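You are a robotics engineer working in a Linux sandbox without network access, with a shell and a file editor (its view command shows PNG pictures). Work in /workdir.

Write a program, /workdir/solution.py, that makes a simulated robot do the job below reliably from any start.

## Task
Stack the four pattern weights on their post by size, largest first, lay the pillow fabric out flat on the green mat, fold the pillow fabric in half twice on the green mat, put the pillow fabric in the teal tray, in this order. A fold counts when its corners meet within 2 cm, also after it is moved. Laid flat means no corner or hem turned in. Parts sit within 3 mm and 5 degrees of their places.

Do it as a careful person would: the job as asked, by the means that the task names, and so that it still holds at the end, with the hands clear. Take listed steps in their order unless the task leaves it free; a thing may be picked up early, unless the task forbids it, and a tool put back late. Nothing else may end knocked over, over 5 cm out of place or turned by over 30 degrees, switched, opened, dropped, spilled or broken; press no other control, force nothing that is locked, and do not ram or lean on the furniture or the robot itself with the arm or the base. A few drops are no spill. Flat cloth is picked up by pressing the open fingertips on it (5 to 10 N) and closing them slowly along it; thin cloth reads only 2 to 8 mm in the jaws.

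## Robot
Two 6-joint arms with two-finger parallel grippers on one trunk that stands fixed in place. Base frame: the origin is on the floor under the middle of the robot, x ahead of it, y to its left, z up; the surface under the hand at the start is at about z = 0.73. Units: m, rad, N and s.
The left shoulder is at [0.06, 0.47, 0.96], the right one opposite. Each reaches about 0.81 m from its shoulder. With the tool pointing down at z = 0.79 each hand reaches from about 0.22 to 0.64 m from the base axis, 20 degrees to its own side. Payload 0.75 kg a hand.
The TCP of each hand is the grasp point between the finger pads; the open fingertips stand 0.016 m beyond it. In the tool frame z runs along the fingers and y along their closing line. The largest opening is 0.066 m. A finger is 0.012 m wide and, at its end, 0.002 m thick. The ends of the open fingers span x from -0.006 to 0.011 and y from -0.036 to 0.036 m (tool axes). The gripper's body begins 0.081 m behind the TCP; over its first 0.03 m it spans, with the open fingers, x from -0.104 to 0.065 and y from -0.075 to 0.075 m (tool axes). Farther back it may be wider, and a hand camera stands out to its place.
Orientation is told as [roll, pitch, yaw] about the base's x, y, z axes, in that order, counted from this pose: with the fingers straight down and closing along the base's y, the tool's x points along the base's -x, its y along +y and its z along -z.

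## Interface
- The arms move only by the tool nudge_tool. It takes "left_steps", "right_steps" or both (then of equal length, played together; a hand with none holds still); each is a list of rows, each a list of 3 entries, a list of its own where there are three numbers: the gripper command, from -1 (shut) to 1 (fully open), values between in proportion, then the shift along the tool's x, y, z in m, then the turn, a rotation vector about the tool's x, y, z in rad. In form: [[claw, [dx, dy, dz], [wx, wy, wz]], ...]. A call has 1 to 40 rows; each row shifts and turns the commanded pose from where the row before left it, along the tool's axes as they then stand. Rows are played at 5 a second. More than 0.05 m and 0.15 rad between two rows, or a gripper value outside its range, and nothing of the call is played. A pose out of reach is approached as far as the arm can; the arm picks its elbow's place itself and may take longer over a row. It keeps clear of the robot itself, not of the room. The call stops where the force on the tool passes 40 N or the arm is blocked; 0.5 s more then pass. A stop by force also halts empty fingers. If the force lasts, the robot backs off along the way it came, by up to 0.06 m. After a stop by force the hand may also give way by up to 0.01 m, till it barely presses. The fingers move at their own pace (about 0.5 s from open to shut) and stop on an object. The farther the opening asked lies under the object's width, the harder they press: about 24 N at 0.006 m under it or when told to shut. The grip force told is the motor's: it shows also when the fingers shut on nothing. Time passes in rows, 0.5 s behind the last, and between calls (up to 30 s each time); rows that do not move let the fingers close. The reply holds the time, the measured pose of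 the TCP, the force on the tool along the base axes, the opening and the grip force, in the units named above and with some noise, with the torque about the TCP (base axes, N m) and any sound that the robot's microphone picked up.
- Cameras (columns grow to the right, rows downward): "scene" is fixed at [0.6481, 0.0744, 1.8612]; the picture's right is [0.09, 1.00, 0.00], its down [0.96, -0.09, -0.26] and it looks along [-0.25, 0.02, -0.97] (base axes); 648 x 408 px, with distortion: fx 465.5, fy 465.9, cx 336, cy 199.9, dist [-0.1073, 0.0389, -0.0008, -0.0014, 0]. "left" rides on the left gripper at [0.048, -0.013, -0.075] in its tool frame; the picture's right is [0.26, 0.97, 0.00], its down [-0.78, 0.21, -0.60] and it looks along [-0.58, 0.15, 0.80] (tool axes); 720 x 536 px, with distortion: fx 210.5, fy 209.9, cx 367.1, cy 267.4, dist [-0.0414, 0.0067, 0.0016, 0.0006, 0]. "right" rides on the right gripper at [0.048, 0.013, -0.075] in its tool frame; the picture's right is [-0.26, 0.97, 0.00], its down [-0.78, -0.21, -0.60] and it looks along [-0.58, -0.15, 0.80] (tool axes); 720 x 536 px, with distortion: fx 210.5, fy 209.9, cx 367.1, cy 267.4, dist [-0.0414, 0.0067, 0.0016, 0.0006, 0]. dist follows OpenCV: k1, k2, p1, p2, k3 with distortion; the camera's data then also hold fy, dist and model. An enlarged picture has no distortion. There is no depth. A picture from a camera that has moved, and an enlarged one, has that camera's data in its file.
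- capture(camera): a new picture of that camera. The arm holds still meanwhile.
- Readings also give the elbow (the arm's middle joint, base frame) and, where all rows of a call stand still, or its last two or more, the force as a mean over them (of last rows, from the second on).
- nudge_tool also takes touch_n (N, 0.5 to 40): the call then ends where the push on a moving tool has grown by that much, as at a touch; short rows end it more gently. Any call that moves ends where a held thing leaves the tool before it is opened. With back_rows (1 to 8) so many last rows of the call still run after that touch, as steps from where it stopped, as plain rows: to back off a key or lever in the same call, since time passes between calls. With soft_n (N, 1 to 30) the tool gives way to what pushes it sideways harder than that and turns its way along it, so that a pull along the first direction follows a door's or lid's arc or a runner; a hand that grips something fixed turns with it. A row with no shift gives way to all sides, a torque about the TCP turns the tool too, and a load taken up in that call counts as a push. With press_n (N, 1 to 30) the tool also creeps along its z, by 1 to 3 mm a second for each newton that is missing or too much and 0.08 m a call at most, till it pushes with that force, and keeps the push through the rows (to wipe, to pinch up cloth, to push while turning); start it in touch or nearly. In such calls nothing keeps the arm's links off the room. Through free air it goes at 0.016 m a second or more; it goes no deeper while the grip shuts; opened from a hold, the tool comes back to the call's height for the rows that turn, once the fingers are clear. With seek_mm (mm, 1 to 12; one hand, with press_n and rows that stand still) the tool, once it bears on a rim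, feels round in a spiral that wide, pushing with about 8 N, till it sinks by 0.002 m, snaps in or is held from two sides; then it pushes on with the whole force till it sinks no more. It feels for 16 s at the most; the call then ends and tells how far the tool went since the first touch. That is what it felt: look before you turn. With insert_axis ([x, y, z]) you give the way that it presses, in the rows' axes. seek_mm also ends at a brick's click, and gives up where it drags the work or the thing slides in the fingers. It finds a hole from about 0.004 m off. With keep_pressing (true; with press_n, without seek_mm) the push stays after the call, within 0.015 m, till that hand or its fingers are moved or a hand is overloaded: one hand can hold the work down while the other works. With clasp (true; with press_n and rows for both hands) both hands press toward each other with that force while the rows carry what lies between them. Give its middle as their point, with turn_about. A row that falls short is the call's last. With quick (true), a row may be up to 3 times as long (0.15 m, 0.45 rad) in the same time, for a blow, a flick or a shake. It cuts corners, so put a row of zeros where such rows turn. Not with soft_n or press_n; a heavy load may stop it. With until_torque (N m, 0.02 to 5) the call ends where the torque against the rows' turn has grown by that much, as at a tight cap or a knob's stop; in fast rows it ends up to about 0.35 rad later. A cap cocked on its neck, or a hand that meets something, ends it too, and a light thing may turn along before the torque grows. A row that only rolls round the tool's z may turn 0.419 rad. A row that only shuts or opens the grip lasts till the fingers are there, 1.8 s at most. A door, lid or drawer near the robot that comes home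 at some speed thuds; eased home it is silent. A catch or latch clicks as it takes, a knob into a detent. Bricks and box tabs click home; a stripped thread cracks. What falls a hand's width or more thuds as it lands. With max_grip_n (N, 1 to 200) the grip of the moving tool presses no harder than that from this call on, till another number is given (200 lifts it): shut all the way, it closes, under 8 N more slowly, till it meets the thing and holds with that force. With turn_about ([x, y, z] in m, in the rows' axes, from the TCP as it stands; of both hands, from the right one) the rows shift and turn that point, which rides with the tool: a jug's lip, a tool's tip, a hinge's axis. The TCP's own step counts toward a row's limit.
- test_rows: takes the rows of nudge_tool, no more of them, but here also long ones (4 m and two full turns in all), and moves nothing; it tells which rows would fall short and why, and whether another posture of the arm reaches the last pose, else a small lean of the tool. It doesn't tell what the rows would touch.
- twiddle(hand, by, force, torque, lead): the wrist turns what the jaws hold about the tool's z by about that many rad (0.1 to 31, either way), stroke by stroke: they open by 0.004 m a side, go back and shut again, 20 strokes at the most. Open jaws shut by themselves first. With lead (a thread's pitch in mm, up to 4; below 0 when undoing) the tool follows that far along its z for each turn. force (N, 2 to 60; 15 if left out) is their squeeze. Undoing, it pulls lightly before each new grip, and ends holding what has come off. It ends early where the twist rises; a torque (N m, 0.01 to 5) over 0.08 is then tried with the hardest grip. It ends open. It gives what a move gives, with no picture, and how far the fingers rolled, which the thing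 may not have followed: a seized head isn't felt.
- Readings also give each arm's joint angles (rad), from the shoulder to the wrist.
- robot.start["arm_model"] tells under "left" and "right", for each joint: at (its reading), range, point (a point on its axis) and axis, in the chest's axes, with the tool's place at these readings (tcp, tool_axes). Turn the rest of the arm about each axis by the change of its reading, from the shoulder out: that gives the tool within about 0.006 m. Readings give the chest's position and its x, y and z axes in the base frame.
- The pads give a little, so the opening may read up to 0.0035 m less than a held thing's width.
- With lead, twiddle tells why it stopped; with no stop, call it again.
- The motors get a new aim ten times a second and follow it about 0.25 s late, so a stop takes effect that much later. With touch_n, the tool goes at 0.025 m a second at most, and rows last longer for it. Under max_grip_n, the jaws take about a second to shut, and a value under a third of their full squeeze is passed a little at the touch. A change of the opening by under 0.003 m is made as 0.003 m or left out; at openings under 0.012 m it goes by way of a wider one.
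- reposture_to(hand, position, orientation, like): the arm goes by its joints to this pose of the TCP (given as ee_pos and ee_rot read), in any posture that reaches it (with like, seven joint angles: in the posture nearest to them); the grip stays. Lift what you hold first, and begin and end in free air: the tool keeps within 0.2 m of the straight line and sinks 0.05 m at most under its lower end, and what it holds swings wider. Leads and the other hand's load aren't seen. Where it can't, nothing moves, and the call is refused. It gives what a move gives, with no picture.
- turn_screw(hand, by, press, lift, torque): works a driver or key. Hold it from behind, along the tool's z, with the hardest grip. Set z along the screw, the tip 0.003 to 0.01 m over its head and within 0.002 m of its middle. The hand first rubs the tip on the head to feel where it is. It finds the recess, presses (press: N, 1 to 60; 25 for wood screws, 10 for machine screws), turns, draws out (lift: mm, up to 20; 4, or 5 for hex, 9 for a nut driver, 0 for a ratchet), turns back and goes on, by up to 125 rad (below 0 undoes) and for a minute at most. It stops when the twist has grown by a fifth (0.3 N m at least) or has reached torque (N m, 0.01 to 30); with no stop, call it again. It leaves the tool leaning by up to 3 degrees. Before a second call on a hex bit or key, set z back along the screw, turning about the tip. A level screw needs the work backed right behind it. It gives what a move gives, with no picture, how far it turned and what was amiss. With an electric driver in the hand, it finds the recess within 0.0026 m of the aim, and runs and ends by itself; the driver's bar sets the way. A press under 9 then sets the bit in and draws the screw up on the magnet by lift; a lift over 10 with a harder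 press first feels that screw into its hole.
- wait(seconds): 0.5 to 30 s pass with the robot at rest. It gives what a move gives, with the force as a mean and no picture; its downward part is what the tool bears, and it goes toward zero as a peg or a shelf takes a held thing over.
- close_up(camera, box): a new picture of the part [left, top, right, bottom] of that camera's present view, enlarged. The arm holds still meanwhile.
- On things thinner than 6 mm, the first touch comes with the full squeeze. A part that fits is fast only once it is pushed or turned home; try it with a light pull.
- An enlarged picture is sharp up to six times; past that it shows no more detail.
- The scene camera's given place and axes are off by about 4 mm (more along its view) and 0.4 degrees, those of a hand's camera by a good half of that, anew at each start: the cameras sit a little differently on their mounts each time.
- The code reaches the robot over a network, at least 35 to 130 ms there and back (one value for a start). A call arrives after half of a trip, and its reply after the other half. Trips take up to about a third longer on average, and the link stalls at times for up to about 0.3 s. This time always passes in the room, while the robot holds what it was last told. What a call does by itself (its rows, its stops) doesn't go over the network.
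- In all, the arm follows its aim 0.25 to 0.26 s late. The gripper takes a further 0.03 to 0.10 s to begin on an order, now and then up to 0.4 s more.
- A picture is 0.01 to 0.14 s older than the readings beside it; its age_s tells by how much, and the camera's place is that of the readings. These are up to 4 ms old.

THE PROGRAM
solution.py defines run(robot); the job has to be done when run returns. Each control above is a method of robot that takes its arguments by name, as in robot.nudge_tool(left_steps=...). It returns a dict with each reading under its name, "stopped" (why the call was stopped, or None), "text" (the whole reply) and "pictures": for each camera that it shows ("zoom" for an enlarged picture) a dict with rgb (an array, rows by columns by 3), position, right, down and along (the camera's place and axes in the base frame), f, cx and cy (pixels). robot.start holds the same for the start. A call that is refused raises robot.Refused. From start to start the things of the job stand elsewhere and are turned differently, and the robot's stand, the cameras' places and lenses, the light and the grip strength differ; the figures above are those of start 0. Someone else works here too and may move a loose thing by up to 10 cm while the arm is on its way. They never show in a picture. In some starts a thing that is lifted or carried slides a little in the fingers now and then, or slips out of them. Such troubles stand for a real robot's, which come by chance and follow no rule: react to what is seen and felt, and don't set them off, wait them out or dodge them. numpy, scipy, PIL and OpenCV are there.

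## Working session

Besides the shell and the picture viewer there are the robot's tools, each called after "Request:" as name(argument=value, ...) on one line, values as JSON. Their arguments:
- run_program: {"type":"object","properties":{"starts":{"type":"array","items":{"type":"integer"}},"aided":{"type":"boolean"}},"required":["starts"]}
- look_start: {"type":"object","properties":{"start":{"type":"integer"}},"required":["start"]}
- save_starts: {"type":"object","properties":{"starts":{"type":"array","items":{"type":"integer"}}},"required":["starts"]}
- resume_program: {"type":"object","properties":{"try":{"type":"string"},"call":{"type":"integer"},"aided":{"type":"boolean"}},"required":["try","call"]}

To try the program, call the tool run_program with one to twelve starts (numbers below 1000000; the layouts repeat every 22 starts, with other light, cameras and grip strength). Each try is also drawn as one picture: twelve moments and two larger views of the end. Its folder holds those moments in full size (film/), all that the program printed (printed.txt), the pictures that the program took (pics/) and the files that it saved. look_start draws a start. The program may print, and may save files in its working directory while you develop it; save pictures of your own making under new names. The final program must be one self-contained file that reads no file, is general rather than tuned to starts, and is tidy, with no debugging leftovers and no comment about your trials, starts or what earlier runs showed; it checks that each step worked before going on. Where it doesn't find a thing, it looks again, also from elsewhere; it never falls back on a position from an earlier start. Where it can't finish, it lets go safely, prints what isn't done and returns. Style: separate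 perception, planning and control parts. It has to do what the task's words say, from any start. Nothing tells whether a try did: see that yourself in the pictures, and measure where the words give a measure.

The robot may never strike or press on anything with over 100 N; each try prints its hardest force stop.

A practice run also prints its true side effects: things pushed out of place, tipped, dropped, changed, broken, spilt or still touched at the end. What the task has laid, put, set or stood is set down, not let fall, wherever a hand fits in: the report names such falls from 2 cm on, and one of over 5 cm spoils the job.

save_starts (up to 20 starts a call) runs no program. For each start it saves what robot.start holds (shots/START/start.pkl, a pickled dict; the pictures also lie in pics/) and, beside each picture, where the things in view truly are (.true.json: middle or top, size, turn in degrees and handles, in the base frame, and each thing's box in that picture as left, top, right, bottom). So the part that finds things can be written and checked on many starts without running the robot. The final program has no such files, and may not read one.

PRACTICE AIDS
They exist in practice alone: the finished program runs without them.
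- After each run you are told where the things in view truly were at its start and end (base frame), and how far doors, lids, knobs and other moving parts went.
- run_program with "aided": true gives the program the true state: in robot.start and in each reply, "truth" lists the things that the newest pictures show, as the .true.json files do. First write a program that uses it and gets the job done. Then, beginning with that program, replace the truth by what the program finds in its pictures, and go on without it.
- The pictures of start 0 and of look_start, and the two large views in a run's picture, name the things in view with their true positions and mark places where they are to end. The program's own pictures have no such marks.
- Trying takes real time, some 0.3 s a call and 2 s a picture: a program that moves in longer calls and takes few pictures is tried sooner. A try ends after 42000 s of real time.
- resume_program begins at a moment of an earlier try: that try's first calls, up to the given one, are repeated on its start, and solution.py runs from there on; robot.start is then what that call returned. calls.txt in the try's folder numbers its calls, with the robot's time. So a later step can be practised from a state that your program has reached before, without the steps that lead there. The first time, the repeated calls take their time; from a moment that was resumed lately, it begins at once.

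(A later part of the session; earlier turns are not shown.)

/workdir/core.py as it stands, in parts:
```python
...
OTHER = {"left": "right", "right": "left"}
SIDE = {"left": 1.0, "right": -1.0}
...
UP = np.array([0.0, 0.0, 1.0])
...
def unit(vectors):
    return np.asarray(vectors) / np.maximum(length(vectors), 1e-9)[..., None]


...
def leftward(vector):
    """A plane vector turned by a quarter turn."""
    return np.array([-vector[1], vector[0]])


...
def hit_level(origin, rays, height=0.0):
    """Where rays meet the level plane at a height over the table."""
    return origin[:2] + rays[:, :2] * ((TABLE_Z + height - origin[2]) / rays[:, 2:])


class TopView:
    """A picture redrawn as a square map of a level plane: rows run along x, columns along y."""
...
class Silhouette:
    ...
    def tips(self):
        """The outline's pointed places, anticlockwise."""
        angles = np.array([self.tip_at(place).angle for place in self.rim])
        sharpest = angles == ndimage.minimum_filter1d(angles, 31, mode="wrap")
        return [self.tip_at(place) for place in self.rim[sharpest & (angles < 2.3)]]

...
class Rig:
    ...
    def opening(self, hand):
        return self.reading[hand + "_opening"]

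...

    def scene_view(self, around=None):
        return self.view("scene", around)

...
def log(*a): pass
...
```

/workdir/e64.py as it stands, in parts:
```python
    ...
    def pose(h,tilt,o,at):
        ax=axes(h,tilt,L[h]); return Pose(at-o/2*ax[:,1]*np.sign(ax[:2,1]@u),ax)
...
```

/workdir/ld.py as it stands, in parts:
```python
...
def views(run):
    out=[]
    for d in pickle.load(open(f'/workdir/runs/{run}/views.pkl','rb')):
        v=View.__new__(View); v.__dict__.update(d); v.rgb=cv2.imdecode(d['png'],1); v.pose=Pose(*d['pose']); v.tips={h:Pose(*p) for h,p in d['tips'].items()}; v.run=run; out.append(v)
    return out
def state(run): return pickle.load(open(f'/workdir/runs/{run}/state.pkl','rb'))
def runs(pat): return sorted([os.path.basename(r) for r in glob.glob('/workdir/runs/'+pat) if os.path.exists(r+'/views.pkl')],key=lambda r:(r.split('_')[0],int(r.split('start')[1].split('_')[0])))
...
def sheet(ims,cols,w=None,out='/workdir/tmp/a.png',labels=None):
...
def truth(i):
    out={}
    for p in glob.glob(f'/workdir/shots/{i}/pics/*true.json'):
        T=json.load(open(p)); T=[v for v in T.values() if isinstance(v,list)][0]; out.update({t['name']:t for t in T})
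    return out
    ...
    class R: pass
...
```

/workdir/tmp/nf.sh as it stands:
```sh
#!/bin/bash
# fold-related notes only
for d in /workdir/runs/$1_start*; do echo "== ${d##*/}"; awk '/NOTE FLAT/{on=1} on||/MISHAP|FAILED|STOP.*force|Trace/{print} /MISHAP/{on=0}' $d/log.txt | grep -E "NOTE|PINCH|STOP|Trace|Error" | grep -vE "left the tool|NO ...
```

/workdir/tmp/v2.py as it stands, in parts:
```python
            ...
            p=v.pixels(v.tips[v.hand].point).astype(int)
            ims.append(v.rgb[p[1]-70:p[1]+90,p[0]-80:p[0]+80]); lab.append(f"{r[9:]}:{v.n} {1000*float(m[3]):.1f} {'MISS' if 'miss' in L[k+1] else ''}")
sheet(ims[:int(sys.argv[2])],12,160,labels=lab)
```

View /workdir/tmp/a.png

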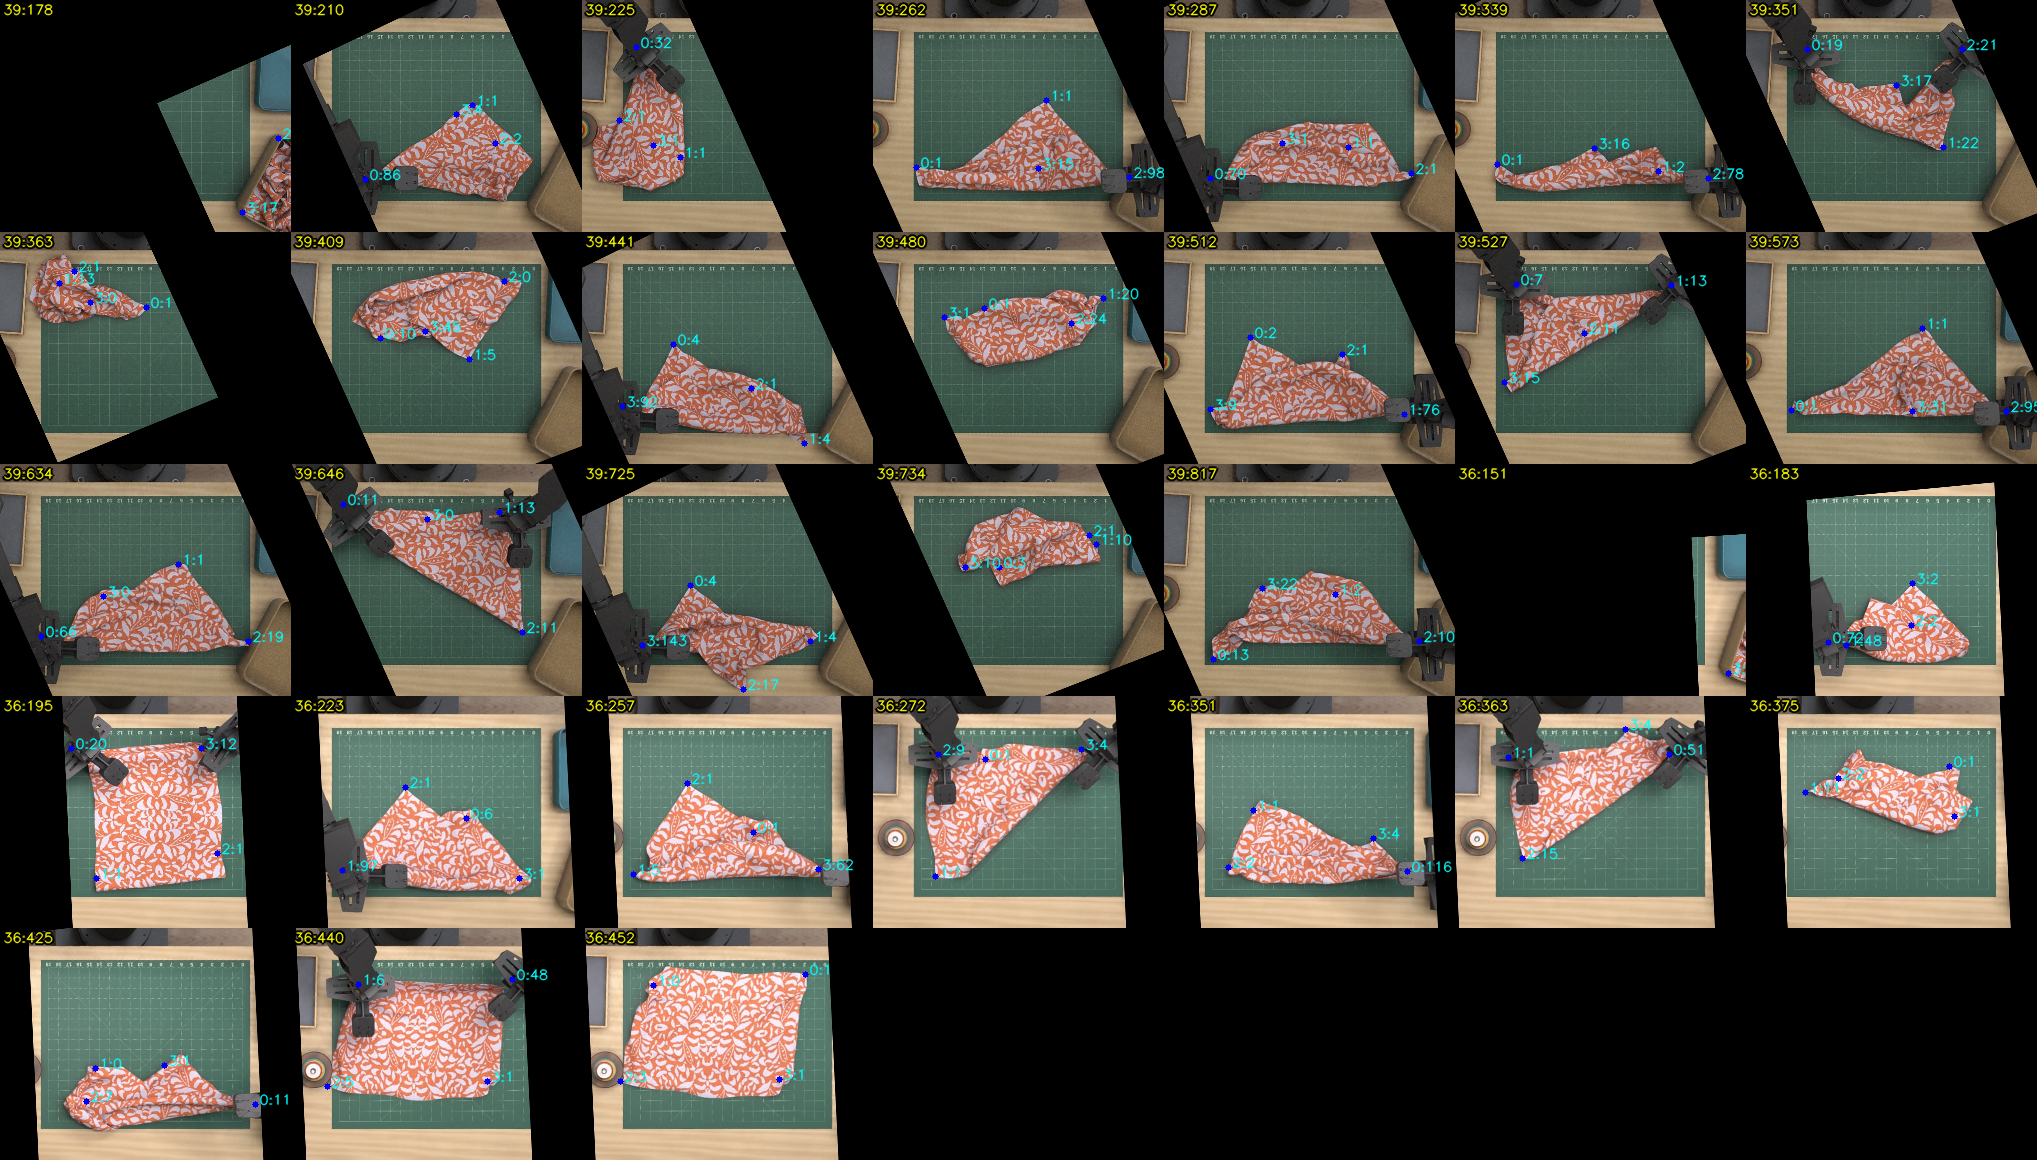

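```bash
cd /workdir; for a in "39 510 528" "39 632 647" "36 255 273" "36 349 364" "36 181 196" "39 208 226"; do set -- $a; echo "== $a"; awk -v a=$2 -v b=$3 '{n=substr($1,2)+0} n>=a&&n<=b' runs/149_start$1/log.txt | grep -E "fabric|PINCH|STOP|NOTE" | sed -E 's/ [0-9]+r\]/]/; s/open.*//; s/0\.([0-9]{3})/\1/g' | cut -c1-170; done; cat src/35_reach.py
```

```text
== 39 510 528
[512 697s]    fabric [[0.45, -0.17, 732], [627, 186, 806], [491, 058, 731], [625, -0.27, 739]] 
[512 697s] NOTE l1:17 r0:395 c0:1
[517 706s] STOP stopped in row 1 (right hand): the held thing left the tool; the commanded pose is now the measured one
[519 708s] PINCHED right 0022
[524 716s]    fabric [[675, -222, 1.049], [679, 139, 1.046], [0.68, -064, 927], [724, -0.25, 837]] 
[525 721s]    fabric [[317, -232, 737], [321, 148, 743], [439, -065, 741], [558, -0.26, 745]] 
[527 721s]    fabric [[317, -232, 737], [321, 148, 743], [439, -065, 741], [558, -0.26, 745]] 
[527 721s] NOTE dis 60 c3:28 c1:25
== 39 632 647
[634 866s]    fabric [[605, -276, 796], [437, 058, 731], [625, 226, 749], [515, -128, 0.73]] 
[634 866s] NOTE l1:414 r0:43 c1:13
[640 876s] PINCHED left 0024
[643 882s]    fabric [[667, -255, 1.03], [665, 0.12, 1.049], [695, 171, 0.81], [654, -031, 988]] 
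[644 888s]    fabric [[0.29, -255, 741], [309, 128, 743], [604, 187, 741], [325, -046, 0.73]] 
[646 888s]    fabric [[0.29, -255, 741], [309, 128, 743], [604, 187, 741], [324, -046, 0.73]] 
[646 888s] NOTE dis 60 c0:72 c2:0
== 36 255 273
[257 339s]    fabric [[527, 0.04, 731], [629, -257, 735], [404, -124, 731], [609, 176, 792]] 
[257 339s] NOTE l3:30 r2:376 c2:2
[262 349s] STOP stopped in row 1 (right hand): the held thing left the tool; the commanded pose is now the measured one
[264 351s] PINCHED right 0019
[269 359s]    fabric [[686, -097, 991], [726, -233, 814], [691, -198, 1.05], [678, 133, 1.053]] 
[270 364s]    fabric [[344, -106, 731], [635, -231, 731], [333, -224, 739], [0.32, 132, 734]] 
[272 364s]    fabric [[344, -106, 731], [635, -231, 731], [333, -224, 739], [0.32, 132, 734]] 
[272 364s] NOTE dis 60 c1:34 c3:18
== 36 349 364
[351 470s]    fabric [[607, 168, 846], [471, -164, 731], [613, -225, 732], [541, 133, 734]] 
[351 470s] NOTE l0:37 r1:407 c1:29
[357 486s] PINCHED right 0024
[360 492s]    fabric [[667, 154, 1.097], [706, -217, 1.028], [735, -206, 0.87], [631, 056, 1.002]] 
[361 497s]    fabric [[338, 128, 781], [0.34, -251, 731], [0.59, -218, 745], [0.27, 036, 734]] 
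[363 497s]    fabric [[338, 128, 781], [0.34, -251, 731], [0.59, -218, 745], [0.27, 036, 734]] 
[363 497s] NOTE dis 60 c2:3 c0:21
== 36 181 196
[183 217s]    fabric [[619, -188, 802], [631, -141, 778], [588, 025, 732], [484, 029, 732]] 
[183 217s] NOTE l3:460 r0:21 c3:2
[189 229s] PINCHED left 0022
[192 235s]    fabric [[673, -177, 1.044], [639, -157, 731], [606, 149, 731], [674, 123, 1.05]] 
[193 240s]    fabric [[319, -209, 0.75], [639, -146, 731], [578, 155, 731], [318, 111, 742]] 
[195 240s]    fabric [[319, -209, 0.75], [639, -146, 731], [578, 155, 731], [318, 111, 742]] 
[195 240s] NOTE dis 155 c1:30 c2:59
== 39 208 226
[210 246s]    fabric [[617, -199, 816], [448, 066, 731], [544, 123, 732], [0.47, 026, 734]] 
[210 246s] NOTE l1:420 r0:25 c1:4
[216 256s] PINCHED left 0024
[219 261s] STOP stopped in row 12 (left hand): the held thing left the tool; the commanded pose is now the measured one
[220 264s]    fabric [[665, -259, 1.055], [649, -149, 739], [504, -0.27, 731], [689, -159, 818]] 
[223 271s]    fabric [[309, -247, 762], [579, -0.14, 731], [487, -293, 731], [549, -208, 731]] 
[225 271s]    fabric [[309, -247, 762], [579, -0.14, 731], [487, -293, 731], [549, -208, 731]] 
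[225 271s] NOTE dis 232 c2:140 c3:111
def hand_shape(opening):
    """Points on the outside of a hand, from the point between its fingertips, in tool axes."""
    halves = [(0.005 + 0.38 * back, opening / 2 + 0.002 + 0.42 * back, back) for back in np.linspace(0, 0.063, 8)]
    halves += [(0.022, 0.076, 0.09), (0.022, 0.05, 0.09), (0.0, 0.076, 0.09), (0.035, 0.035, 0.19)]
    points = [(a * x, b * y, -back) for x, y, back in halves for a, b in product((-1, 1), repeat=2)]
    camera_and_mount = [(0.04, 0.089), (0.06, 0.089), (-0.075, 0.122), (-0.105, 0.11), (-0.118, 0.135)]
    return np.array(points + [(x, y, -back) for x, back in camera_and_mount for y in (-0.024, 0, 0.024)])


def clearance(obstacles, points, inside=None):
    """How far points lie from the nearest obstacle; the one given as `inside` is hollow."""
    least = np.full(points.shape[:-1], 1.0)
    for obstacle in obstacles:
        aside = obstacle.outline.depth(points) * (1 if obstacle is inside else -1)
        least = np.minimum(least, np.maximum(aside, points[..., 2] - TABLE_Z - obstacle.height))
    return least


def hand_pose(arm, point, facing=None, obstacles=(), opening=0.0, twist=0.0, level=False, inside=None, lean=(0, 0)):
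    """The pose that gets the fingertips to a point clear of obstacles, as upright and as nearly
    facing a given way as can be; also what that costs, which is over 10 if it cannot be done.

    twist: how far the hand may be turned from that way.  level: both fingertips at one height.
    lean: the way that the fingers had best point, as long as their angle from upright."""
    outward = arm.outward(point)
    wanted = bearing(outward if facing is None else facing)
    leans = np.arange(-0.6, 1.5, 0.06)
    turns, ahead, aside = (part.ravel() for part in np.meshgrid(
        np.linspace(-twist, twist, 1 + 2 * int(twist / 0.1)), leans, [0.0] if level else np.linspace(-0.48, 0.48, 9)))
    toward = heading(wanted + turns) if level else outward[None]
    toward = toward * np.where(toward @ outward < 0, -1, 1)[:, None]
    tilts = ahead[:, None] * toward[:, ::-1] * [1, -1] + aside[:, None] * toward
    axes = (Rotation.from_rotvec(np.c_[tilts, np.zeros(len(tilts))])
            * Rotation.from_rotvec((wanted + turns)[:, None] * UP)).as_matrix() @ TOOL_DOWN
    shape = hand_shape(opening)
    body = point + shape @ axes.transpose(0, 2, 1)
    over_table = (body[..., 2] - TABLE_Z)[:, shape[:, 2] < -0.05].min(1)
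    gap = np.minimum(clearance(obstacles, body, inside).min(1), over_table)
    short = arm.overreach(point, axes)
    cost = (turns ** 2 + length(tilts + leftward(lean)) ** 2 + 6000 * np.maximum(0.018 - gap, 0) ** 2
            + 10 * (gap < 0) + (short > 0) * (20 + 1000 * short))
    best = np.argmin(cost)
    return Pose(np.asarray(point, float), axes[best]), cost[best]


def reaching(arm, point, facing=None):
    """An easy pose in free air."""
    return hand_pose(arm, point, facing)[0]


def side_pose(arm, point, back=0.0, aside=0.0, lean=1.4):
    """A nearly level hand in line with its arm, some way back from a point and swung aside about the shoulder."""
    outward = heading(bearing(arm.outward(point)) + aside)
    place = arm.shoulder[:2] + (length(point[:2] - arm.shoulder[:2]) - back) * outward
    return Pose(np.r_[place, point[2]], hand_axes(outward, lean))


def facing_of(pose):
    """The way that a hand would face if it were stood upright."""
    return unit(leftward(-pose.axes[:2, 1]) - pose.axes[:2, 0])


def shifted(pose, shift):
    return Pose(pose.point + np.r_[shift, 0], pose.axes)


def raised(pose, height):
    return Pose(pose.point + height * UP, pose.axes)
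```

```bash
cd /workdir; bash tmp/nf.sh 149 | grep -A1 -E "start(35|37|38|42|43|44)" | cut -c1-1500
```

```text
== 149_start35
226 FLAT 262 -1.0|axis 0.9 -1 -0.04|axis 0.77 0 -0.04|Pl2|Pr2|243 FOLD[20,-437,0][24,-438,0]|size [18,14] 1.048|axis 0.72 6 -0.04|250 right 0-3[-12,7,0]1-2[-12,4,0]|254 FOLD[-415,-10,0][-415,-13,0]|size [18,-1] 1.026|near [-12,7,0]|Pl32|Pr28|end [512,3]|[-40,-4,46] [-48,-6,20]|[-70,11,29] [-61,-6,17]|[12,-1,2] [-59,-7,18]|274 FOLD[73,[-50,-4,19],[9,3,1],[21,-1,1],[21,2,3]]|size [19,1] 1.063|274 beyond [1,0] [2,0]|285 FOLD[75,[-6,51,18],[4,-9,1],[0,-22,1],[3,-21,3]]|size [19,3] 1.067|294 FOLD[76,[-7,52,18],[4,-8,1],[0,-20,1],[3,-22,3]]|size [19,4] 1.069|298 fit 0.96 [ 8.4 -0.2 -0.1]|298 gap 2 [-1,1,3] true 76 [[72,-6,18],[12,3,1],[0,-1,1],[-2,2,3]]|Pl4|317 FOLD[28,[-1,12,23],[1,0,5],[-2,-10,5],[1,-4,8]]|size [14,3] 1.042|in 11|321 fit 0.89 [ 8.2 -0.  -0.2]|321 gap 11 [11,1,4] true 28 [[21,1,23],[9,3,5],[-1,0,5],[5,3,8]]|321 DONE 416|
--
== 149_start37
269 FLAT 345 -1.0|axis 0.86 0 -0.04|axis 0.77 -2 -0.04|Pl2|Pr2|286 FOLD[11,-438,0][11,-436,1]|size [17,13] 1.045|axis 0.6 5 -0.04|293 right 0-3[-6,2,-2]1-2[-7,4,-1]|297 FOLD[-428,-5,0][-429,-3,1]|size [18,7] 1.033|near [-6,2,-2]|Pl95|Pr25|Pl4|end [513,14]|[-38,3,49] [-50,-2,20]|[-51,-7,40] [-66,-3,26]|[11,-6,2] [-9,-5,19]|328 FOLD[26,[-11,-1,20],[-2,4,1],[4,-1,1],[9,-2,3]]|size [14,3] 1.057|328 beyond [3,1] [-1,1]|339 FOLD[24,[-1,10,20],[4,2,1],[-1,-4,1],[-2,-8,3]]|size [15,4] 1.055|348 FOLD[14,[-2,1,13],[4,5,1],[-1,-1,1],[-2,-6,3]]|size [15,5] 1.058|352 fit 0.96 [ 8.3 -0.2  0.4]|352 gap 12 [6,2,11] true 14 [[7,0,13],[11,6,1],[5,1,1],[0,0,3]]|362 FOLD[12,[-3,0,7],[4,6,1],[0,0,2],[-2,-6,3]]|size [14,5] 1.06|366 fit 0.95 [ 7.9 -0.2  0.3]|366 gap 10 [6,-1,9] true 13 [[5,-2,7],[10,5,1],[4,1,2],[-1,-1,3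]]|376 FOLD[11,[-2,0,6],[4,5,1],[0,-1,1],[-2,-5,3]]|size [15,5] 1.055|380 fit 0.9 [17.8 -0.5 -0.2]|380 gap 6 [4,-3,3] true 12 [[5,-1,6],[10,6,1],[4,1,1],[0,0,3]]|Pl37|398 FOLD[13,[-7,6,10],[5,1,5],[1,-4,6],[0,-3,7]]|size [13,10] 1.079|in 5|402 fit 0.96 [ 6.2  0.3 -0.2]|402 gap 8 [8,1,8] true 14 [[10,1,10],[5,13,5],[0,9,6],[1,8,7]]|402 DONE 550|
== 149_start38
266 FLAT 336 -1.0|axis 0.92 -1 -0.04|axis 0.74 -2 0.0|Pl2|Pr19|283 FOLD[28,-437,2][29,-437,1]|size [19,13] 1.041|axis 0.63 5 -0.04|290 right 0-3[-7,1,-1]1-2[-9,2,-1]|294 FOLD[-429,-6,1][-431,-5,1]|size [21,4] 1.031|near [-7,1,-1]|Pl69|Pr27|Pl27|end [510,3]|[-38,7,47] [-45,2,20]|[-43,0,43] [-54,-5,25]|[6,-4,1] [-5,-4,9]|322 FOLD[15,[-7,-1,10],[-2,3,1],[5,-1,1],[4,-1,2]]|size [15,0] 1.026|322 beyond [-3,-2] [-2,-3]|333 FOLD[14,[-2,6,10],[2,3,1],[0,-5,1],[0,-5,2]]|size [14,4] 1.025|342 FOLD[17,[2,-2,4],[0,9,1],[-4,2,1],[2,-8,3]]|size [14,6] 1.036|346 fit 0.94 [ 9.8 -0.2  0.2]|346 gap 11 [6,-2,10] true 17 [[6,-1,4],[17,-2,1],[10,-6,1],[0,-1,3]]|356 FOLD[18,[-3,0,3],[1,8,1],[-2,1,1],[3,-10,3]]|size [13,5] 1.036|360 fit 0.91 [15.9 -0.3 -0.3]|360 gap 9 [7,-4,3] true 18 [[10,-6,3],[18,-1,1],[11,-5,1],[0,-1,3]]|Pl34|379 FOLD[22,[-12,7,9],[5,2,5],[2,-3,6],[6,-7,11]]|size [16,10] 1.074|in 4|383 fit 0.96 [ 9.8 -0.1  0.1]|383 gap 6 [0,2,11] true 23 [[0,-1,9],[-6,15,5],[-11,12,6],[-15,15,11]]|383 DONE 518|
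--
== 149_start42
213 FLAT 263 -1.0|axis 0.87 0 0.0|axis 0.76 -1 -0.04|Pl18|Pr21|230 FOLD[20,-438,0][18,-439,0]|size [18,14] 1.045|axis 0.68 5 -0.04|237 right 0-3[-10,1,0]1-2[-11,3,0]|241 FOLD[-431,-14,0][-432,-12,0]|size [22,8] 1.039|near [-10,1,0]|Pl53|Pr23|end [507,-11]|[-41,18,49] [-49,15,17]|[-62,25,45] [-68,17,18]|[26,9,0] [18,9,8]|262 FOLD[27,[4,6,9],[-14,-3,1],[-3,-8,1],[12,6,1]]|size [20,6] 1.053|262 beyond [0,1] [2,0]|273 FOLD[26,[5,-2,10],[-4,12,1],[-8,2,1],[8,-12,1]]|size [20,6] 1.062|282 FOLD[27,[6,-4,6],[-4,14,1],[-8,2,1],[7,-12,2]]|size [20,7] 1.065|286 fit 0.96 [ 7.5  0.  -0. ]|286 gap 9 [6,-2,8] true 27 [[6,-1,6],[25,-8,1],[15,-14,1],[-1,-1,2]]|Pl87|Pl35|319 FOLD[22,[-6,8,10],[0,5,5],[-2,-4,6],[7,-10,8]]|size [20,10] 1.095|in 8|323 fit 0.96 [10.2  0.1 -0. ]|323 gap 15 [13,-3,10] true 22 [[13,-3,10],[10,3,5],[1,0,6],[-5,8,8]]|323 DONE 438|
== 149_start43
322 FLAT 388 1.0|axis 0.86 4 0.04|axis 0.75 -1 0.04|Pl19|Pr19|339 FOLD[-13,-437,-11][-15,-436,0]|size [13,14] 1.028|axis 0.86 0 -0.04|346 right 0-3[-10,2,0]1-2[-7,2,11]|350 FOLD[-431,-16,-11][-428,-16,0]|size [13,8] 1.016|near [-10,2,0]|Pl38|Pr35|end [517,36]|[-48,11,8] [-48,9,9]|[-56,17,22] [-66,18,20]|[-14,6,10] [16,9,11]|370 FOLD[30,[13,5,21],[-3,-4,10],[6,-4,1],[-17,2,20]]|size [12,11] 1.056|370 beyond [-2,0] [-2,-2]|381 FOLD[31,[6,-14,21],[-3,2,10],[-3,-6,1],[1,18,20]]|size [12,11] 1.055|390 FOLD[33,[7,-18,11],[-5,6,8],[-3,-4,1],[1,16,16]]|size [12,16] 1.067|394 fit 0.92 [13.7 -0.5  0.8]|394 gap 38 [33,-6,19] true 34 [[1,-1,11],[24,-12,8],[15,-10,1],[34,-6,16]]|409 FOLD[35,[5,-16,7],[-3,4,4],[-1,-3,1],[0,14,26]]|size [11,14] 1.053|413 fit 0.91 [13.7 -0.3  0.9]|413 gap 38 [29,-5,24] true 36 [[1,-1,7],[21,-8,4],[14,-7,1],[31,-5,26]]|425 FOLD[32,[7,-20,9],[-4,10,4],[-2,2,1],[-1,7,16]]|size [8,21] 1.053|429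 fit 0.93 [10.5 -0.3  0.6]|429 gap 32 [27,-8,15] true 32 [[1,-1,9],[32,-11,4],[24,-9,1],[29,-8,16]]|441 FOLD[32,[7,-21,10],[-3,10,6],[-2,1,1],[-1,9,21]]|size [8,21] 1.051|445 fit 0.93 [ 6.4 -0.1  0.7]|445 gap 34 [28,-9,18] true 33 [[1,-1,10],[32,-10,6],[23,-9,1],[31,-8,21]]|457 FOLD[32,[8,-20,10],[-4,10,6],[-2,2,1],[-1,9,20]]|size [8,21] 1.051|461 fit 0.93 [ 6.4 -0.1  0.7]|461 gap 33 [27,-8,19] true 33 [[1,-1,10],[32,-11,6],[24,-10,1],[31,-8,20]]|461 MISHAP the fabric's corners do not meet|512 MISHAP no corner of the fabric hangs free|584 MISHAP no corner of the fabric han
== 149_start44
348 FLAT 472 -1.0|axis 0.84 -3 0.0|axis 0.83 -2 0.0|Pl21|Pr21|365 FOLD[52,-435,0][47,-437,0]|size [20,12] 1.054|axis 0.73 4 -0.04|372 right 0-3[-8,0,0]1-2[-11,8,0]|376 FOLD[-425,-30,0][-428,-22,0]|size [16,3] 1.032|near [-8,0,0]|Pl44|Pr23|end [520,17]|[-44,4,46] [-50,-9,17]|[-41,12,49] [-66,-5,29]|[7,0,11] [-15,-10,24]|397 FOLD[36,[-16,-6,25],[-1,4,1],[11,-3,1],[6,4,12]]|size [20,6] 1.084|397 beyond [4,4] [6,3]|408 FOLD[35,[-4,17,24],[4,0,1],[-4,-10,1],[4,-7,12]]|size [18,5] 1.072|417 FOLD[17,[-4,3,16],[4,6,1],[-4,-4,1],[5,-4,12]]|size [18,6] 1.074|421 fit 0.94 [ 5.7 -0.2  0.8]|421 gap 17 [7,1,17] true 17 [[7,0,16],[10,8,1],[0,0,1],[0,9,12]]|434 FOLD[14,[-4,0,8],[4,7,1],[-3,-3,1],[4,-4,10]]|size [19,4] 1.074|438 fit 0.95 [11.5 -0.2 -0. ]|438 gap 6 [4,1,6] true 14 [[4,-1,8],[11,7,1],[1,0,1],[0,7,10]]|Pl37|456 FOLD[18,[-8,4,17],[5,4,5],[-1,-8,5],[3,-2,15]]|size [13,11] 1.061|in 7|460 fit 0.95 [ 8.9 -0.1  0.5]|460 gap 12 [0,1,16] true 18 [[1,-1,17],[0,12,5],[-11,6,5],[-6,10,15]]|460 DONE 659|
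```

```bash
cd /workdir; R=0.16 python3 tmp/hv.py 149 8 35:274-321 42:262-323 43:370-394
```

```text
(no output)
```

View /workdir/tmp/a.png

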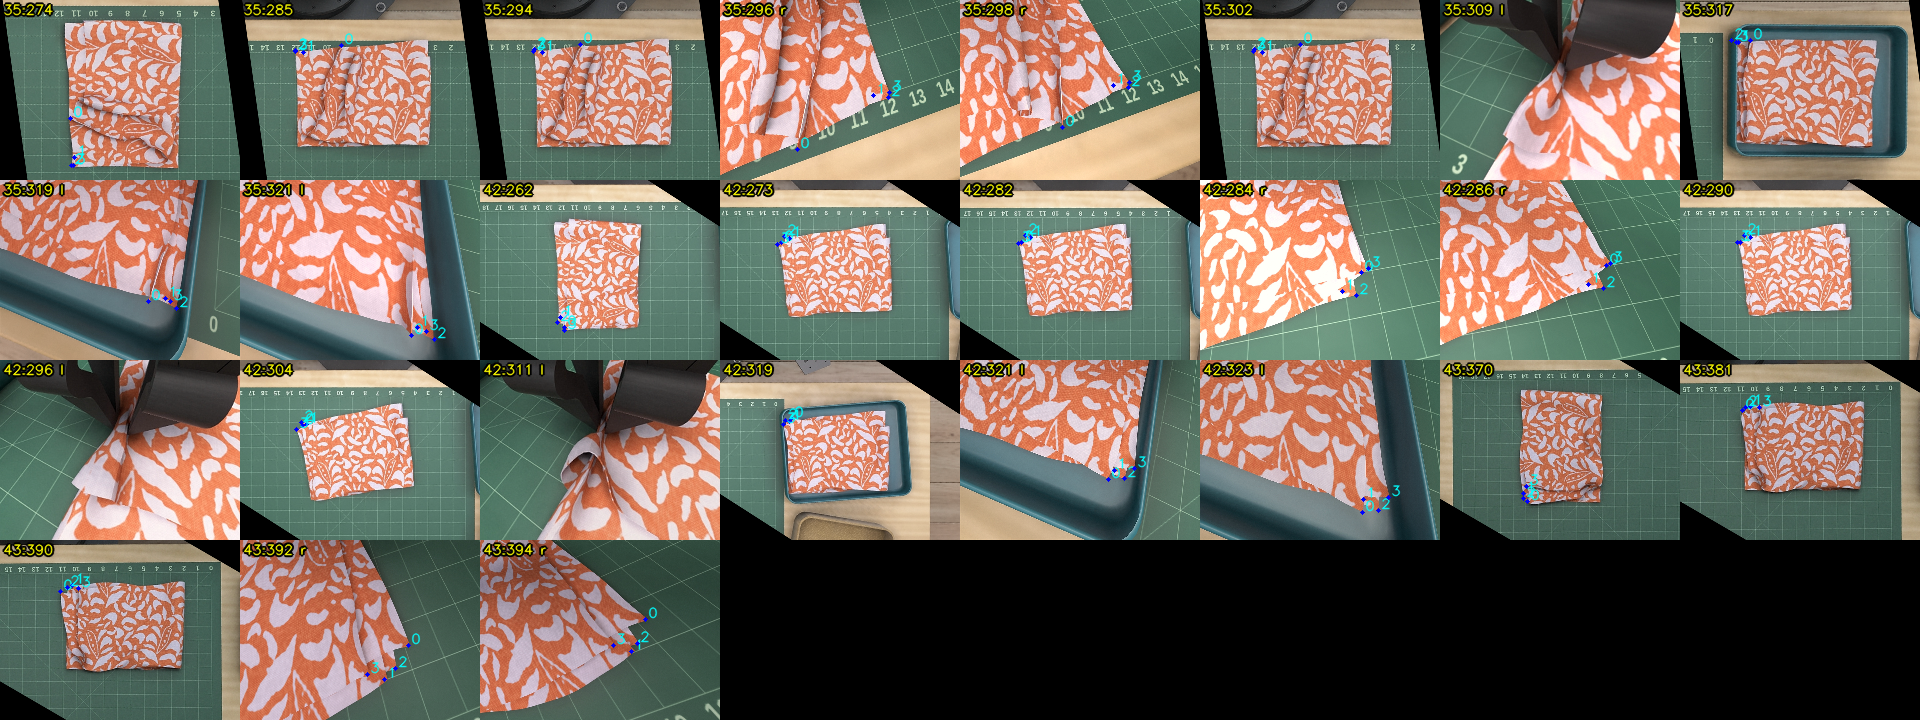

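```bash
cd /workdir; R=0.25 python3 tmp/hv.py 149 8 35:254-274 42:241-262 43:350-370 44:376-397
```

```text
(no output)
```

View /workdir/tmp/a.png

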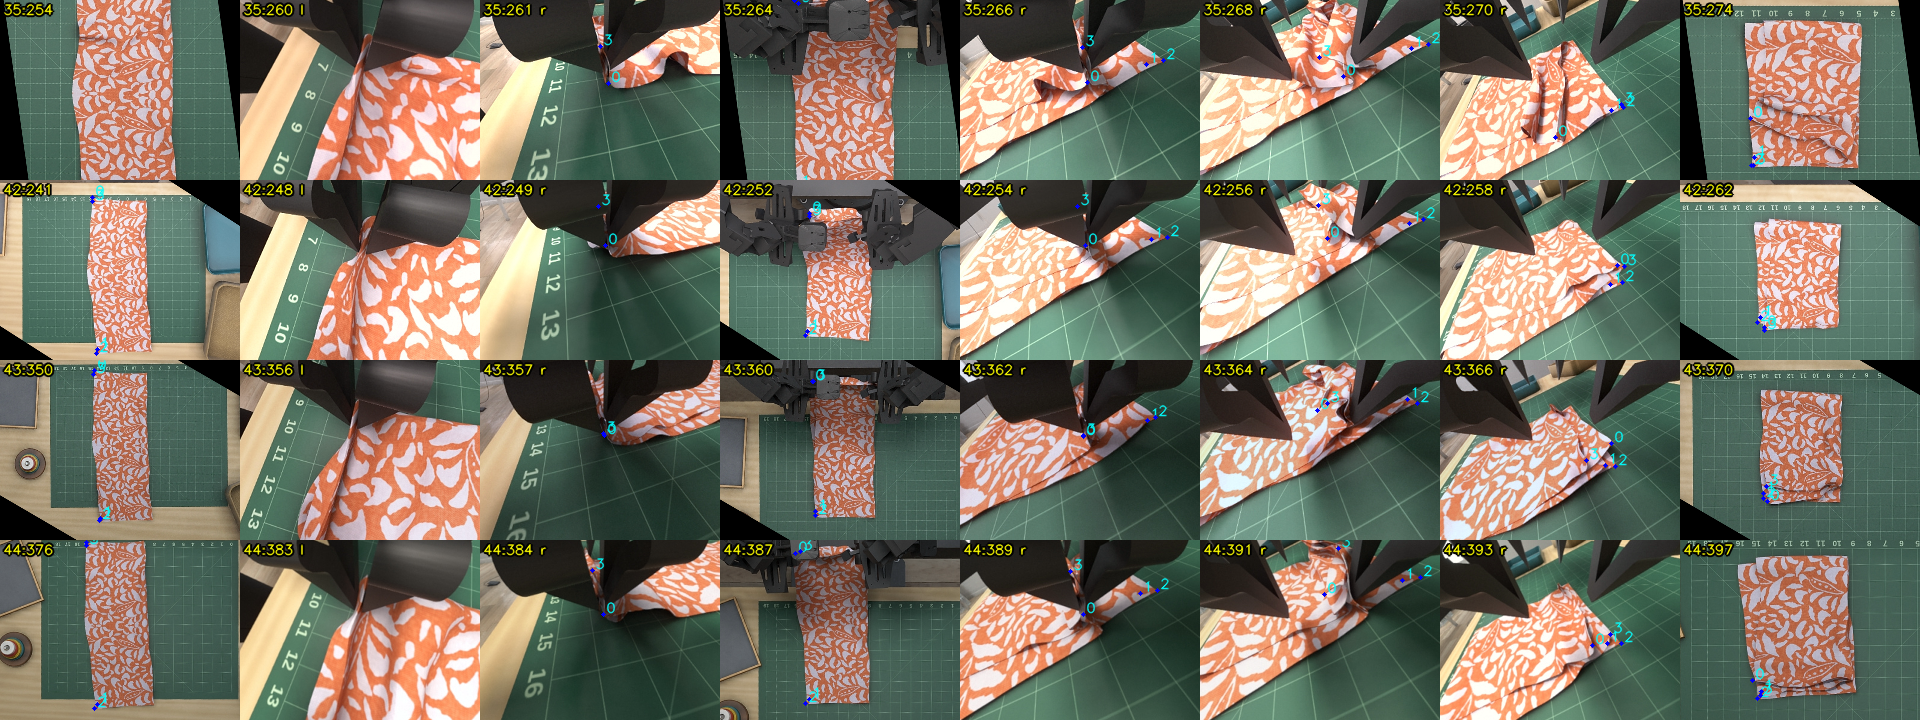

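```bash
cd /workdir; cat > tmp/f2.py <<'EOF'
import sys,re; sys.path.insert(0,'/workdir')
from ld import *
ss=lambda v:'['+','.join(f'{x:3.0f}' for x in v)+']'
for r in sum((runs(p+'_*') for p in sys.argv[1:]),[]):
    L=open(f'runs/{r}/log.txt').read().splitlines()
    if not any('NOTE end' in l for l in L): continue
    V=views(r); off=state(r)['keep']['off']; num=lambda l:int(l[1:].split()[0])
    C=lambda v:1000*(np.array(v.truth['pillow fabric']['own_corners'])+off)
    for l in L:
        if 'NOTE near' not in l: continue
        n=num(l); e=next((num(x) for x in L if 'NOTE end' in x and n<num(x)<n+60),None)
        if e is None: continue
        C0=C([v for v in V if v.n<=n][-1]); k=np.argsort(C0[:,0]); mv=sorted(k[:2],key=lambda i:C0[i,0]); c0,c3=mv; c1,c2=sorted(k[2:],key=lambda i:abs(i-c0)==2)
        pv=[v for v in V if n<v.n<e and v.hand]; sh=[v for v in V if e<v.n<e+8 and v.hand][:3]
        if len(sh)<3: continue
        h=sh[0].hand; a=unit(np.r_[(C0[c2]-C0[c3])[:2],0]); R=np.array([a,-SIDE[h]*np.r_[leftward(a[:2]),0],UP])
        g=[v for v in pv if v.hand==h][-1]; T=lambda v,hh=h:1000*v.tips[hh].point; F=C(sh[2]); S=C(sh[0])
        print(r[:3],r.split('start')[1],n,h[0],len(pv),'o',round(1e4*g.opening[h]),round(1e4*pv[-1].opening[OTHER[h]]),'pre3',ss(R@(C0[c3]-T(g)))[:8],'0',ss(R@(C0[c0]-T(g)))[:8],'held3',ss(R@(C(g)[c3]-T(g))),'0',ss(R@(C(g)[c0]-T(g))),'hand',ss(R@(T(sh[0])-S[c2])),'3',ss(R@(S[c3]-T(sh[0]))),'end3',ss(R@(F[c3]-F[c2])),'0',ss(R@(F[c0]-F[c2])),'1',ss(R@(F[c1]-F[c2]))[:8])
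EOF
python3 tmp/f2.py 12? 13? 149
```

```text
131 7 178 r 4 o 27 47 pre3 [ 69,-13 0 [ 60,-13 held3 [ 11, -9, 27] 0 [ -1,-11, -2] hand [-52, 16, 18] 3 [ 11,-11, 27] end3 [ 12, 15,  0] 0 [  7, 19, 10] 1 [-12,  0
133 22 155 r 2 o 23 42 pre3 [-39,-17 0 [-47,-14 held3 [ -3, -5, 31] 0 [ -1,-13, -0] hand [-55, 11, 19] 3 [  7, -5, 30] end3 [  5,  2,  4] 0 [-16, -3, 20] 1 [-11,  5
133 22 418 r 4 o 26 31 pre3 [-41,-14 0 [-49,-17 held3 [-72, 22,-12] 0 [ -1, -1, 32] hand [-68,  2, 17] 3 [-68, 29,  1] end3 [-143, 30, 13] 0 [-23, -5,  0] 1 [ -5, -6
133 23 137 r 2 o 25 51 pre3 [-36,-17 0 [-46,-12 held3 [ -0, -7, 32] 0 [ -1,-12, -0] hand [-50, 20, 21] 3 [  9, -9, 29] end3 [ 15,  4,  0] 0 [ -7,  7, 16] 1 [ -9,  8
133 31 262 r 2 o 27 32 pre3 [-37,-15 0 [-48,-12 held3 [ -3,-16, 22] 0 [  0,-13, -1] hand [-42, 20, 20] 3 [  3,-17, 22] end3 [  1,  6,  9] 0 [-14,  6, 22] 1 [-11,  4
149 35 255 r 2 o 28 32 pre3 [-34,-22 0 [-45,-15 held3 [ -2,-15, 26] 0 [  0,-17, -2] hand [-57, 16, 22] 3 [  5,-14, 24] end3 [  0,  3,  2] 0 [-71, -1, 18] 1 [-12,  4
149 37 298 r 3 o 25 40 pre3 [-35,-16 0 [-41,-14 held3 [  2, -9, 32] 0 [ -0,-16, -0] hand [-54, 17, 19] 3 [ 10,-10, 29] end3 [  5, -1,  2] 0 [-15,  0, 19] 1 [ -6,  5
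149 38 295 r 3 o 27 27 pre3 [-41,-16 0 [-48,-14 held3 [ -2, -6, 29] 0 [  1,-11,  2] hand [-53, 17, 17] 3 [  8, -6, 29] end3 [ -1,  0,  1] 0 [-12,  0,  9] 1 [ -7,  4
149 42 242 r 2 o 23 53 pre3 [-35,-13 0 [-45,-11 held3 [ -3,  2, 29] 0 [  0, -1, -4] hand [-57, 23, 21] 3 [  7,  3, 28] end3 [ 15, 14,  0] 0 [  7, 14,  8] 1 [-11,  5
149 43 351 r 2 o 35 38 pre3 [-35,-11 0 [-45, -8 held3 [ -1, -6, -3] 0 [ -1, -8, -3] hand [-54, 17, 17] 3 [ -3, -7, -4] end3 [-23,  7, 19] 0 [  7,  9, 20] 1 [ -9,  0
149 44 377 r 2 o 23 44 pre3 [-37,-16 0 [-45,-15 held3 [ -3,  2, 29] 0 [  1,-11, -1] hand [-61, 11, 18] 3 [  6,  2, 28] end3 [ -5,  7, 11] 0 [-27, -2, 24] 1 [-12,  8
```

```bash
cd /workdir; cat > tmp/m3.py <<'EOF'
import sys; sys.path.insert(0,'/workdir')
from ld import *
ims=[];lab=[]
def crop(r,n,k,R=0.06):
    V=views(r) if r not in CA else CA[r]; CA[r]=V; off=state(r)['keep']['off']
    v=[v for v in V if v.kind=='scene_view' and v.focal[0]>560 and v.n<=n][-1]; C=np.array(v.truth['pillow fabric']['own_corners'])+off
    t=TopView(v,C[k],R,2*R/320,0.002); im=t.rgb.copy()
    for j,c in enumerate(C):
        p=hit_level(v.pose.point,(c-v.pose.point)[None],0.002)[0]; q=tuple(int(x) for x in ((p-t.origin)/t.step)[::-1]); cv2.circle(im,q,2,(0,0,255),-1); cv2.putText(im,f'{j}:{1000*(c[2]-.73):.1f}',(q[0]+4,q[1]),0,0.45,(0,255,255),1,cv2.LINE_AA)
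    ims.append(im); lab.append(f'{r[9:]}:{v.n}')
CA={}
for n in (214,251,262,299,310,344,355,392,403,479,490,527): crop('149_start40',n,3)
for n,k in ((322,1),(339,0),(339,1)): crop('149_start43',n,k)
for n,k in ((230,0),(230,1)): crop('149_start42',n,k)
sheet(ims,6,labels=lab)
EOF
python3 tmp/m3.py
```

```text
(no output)
```

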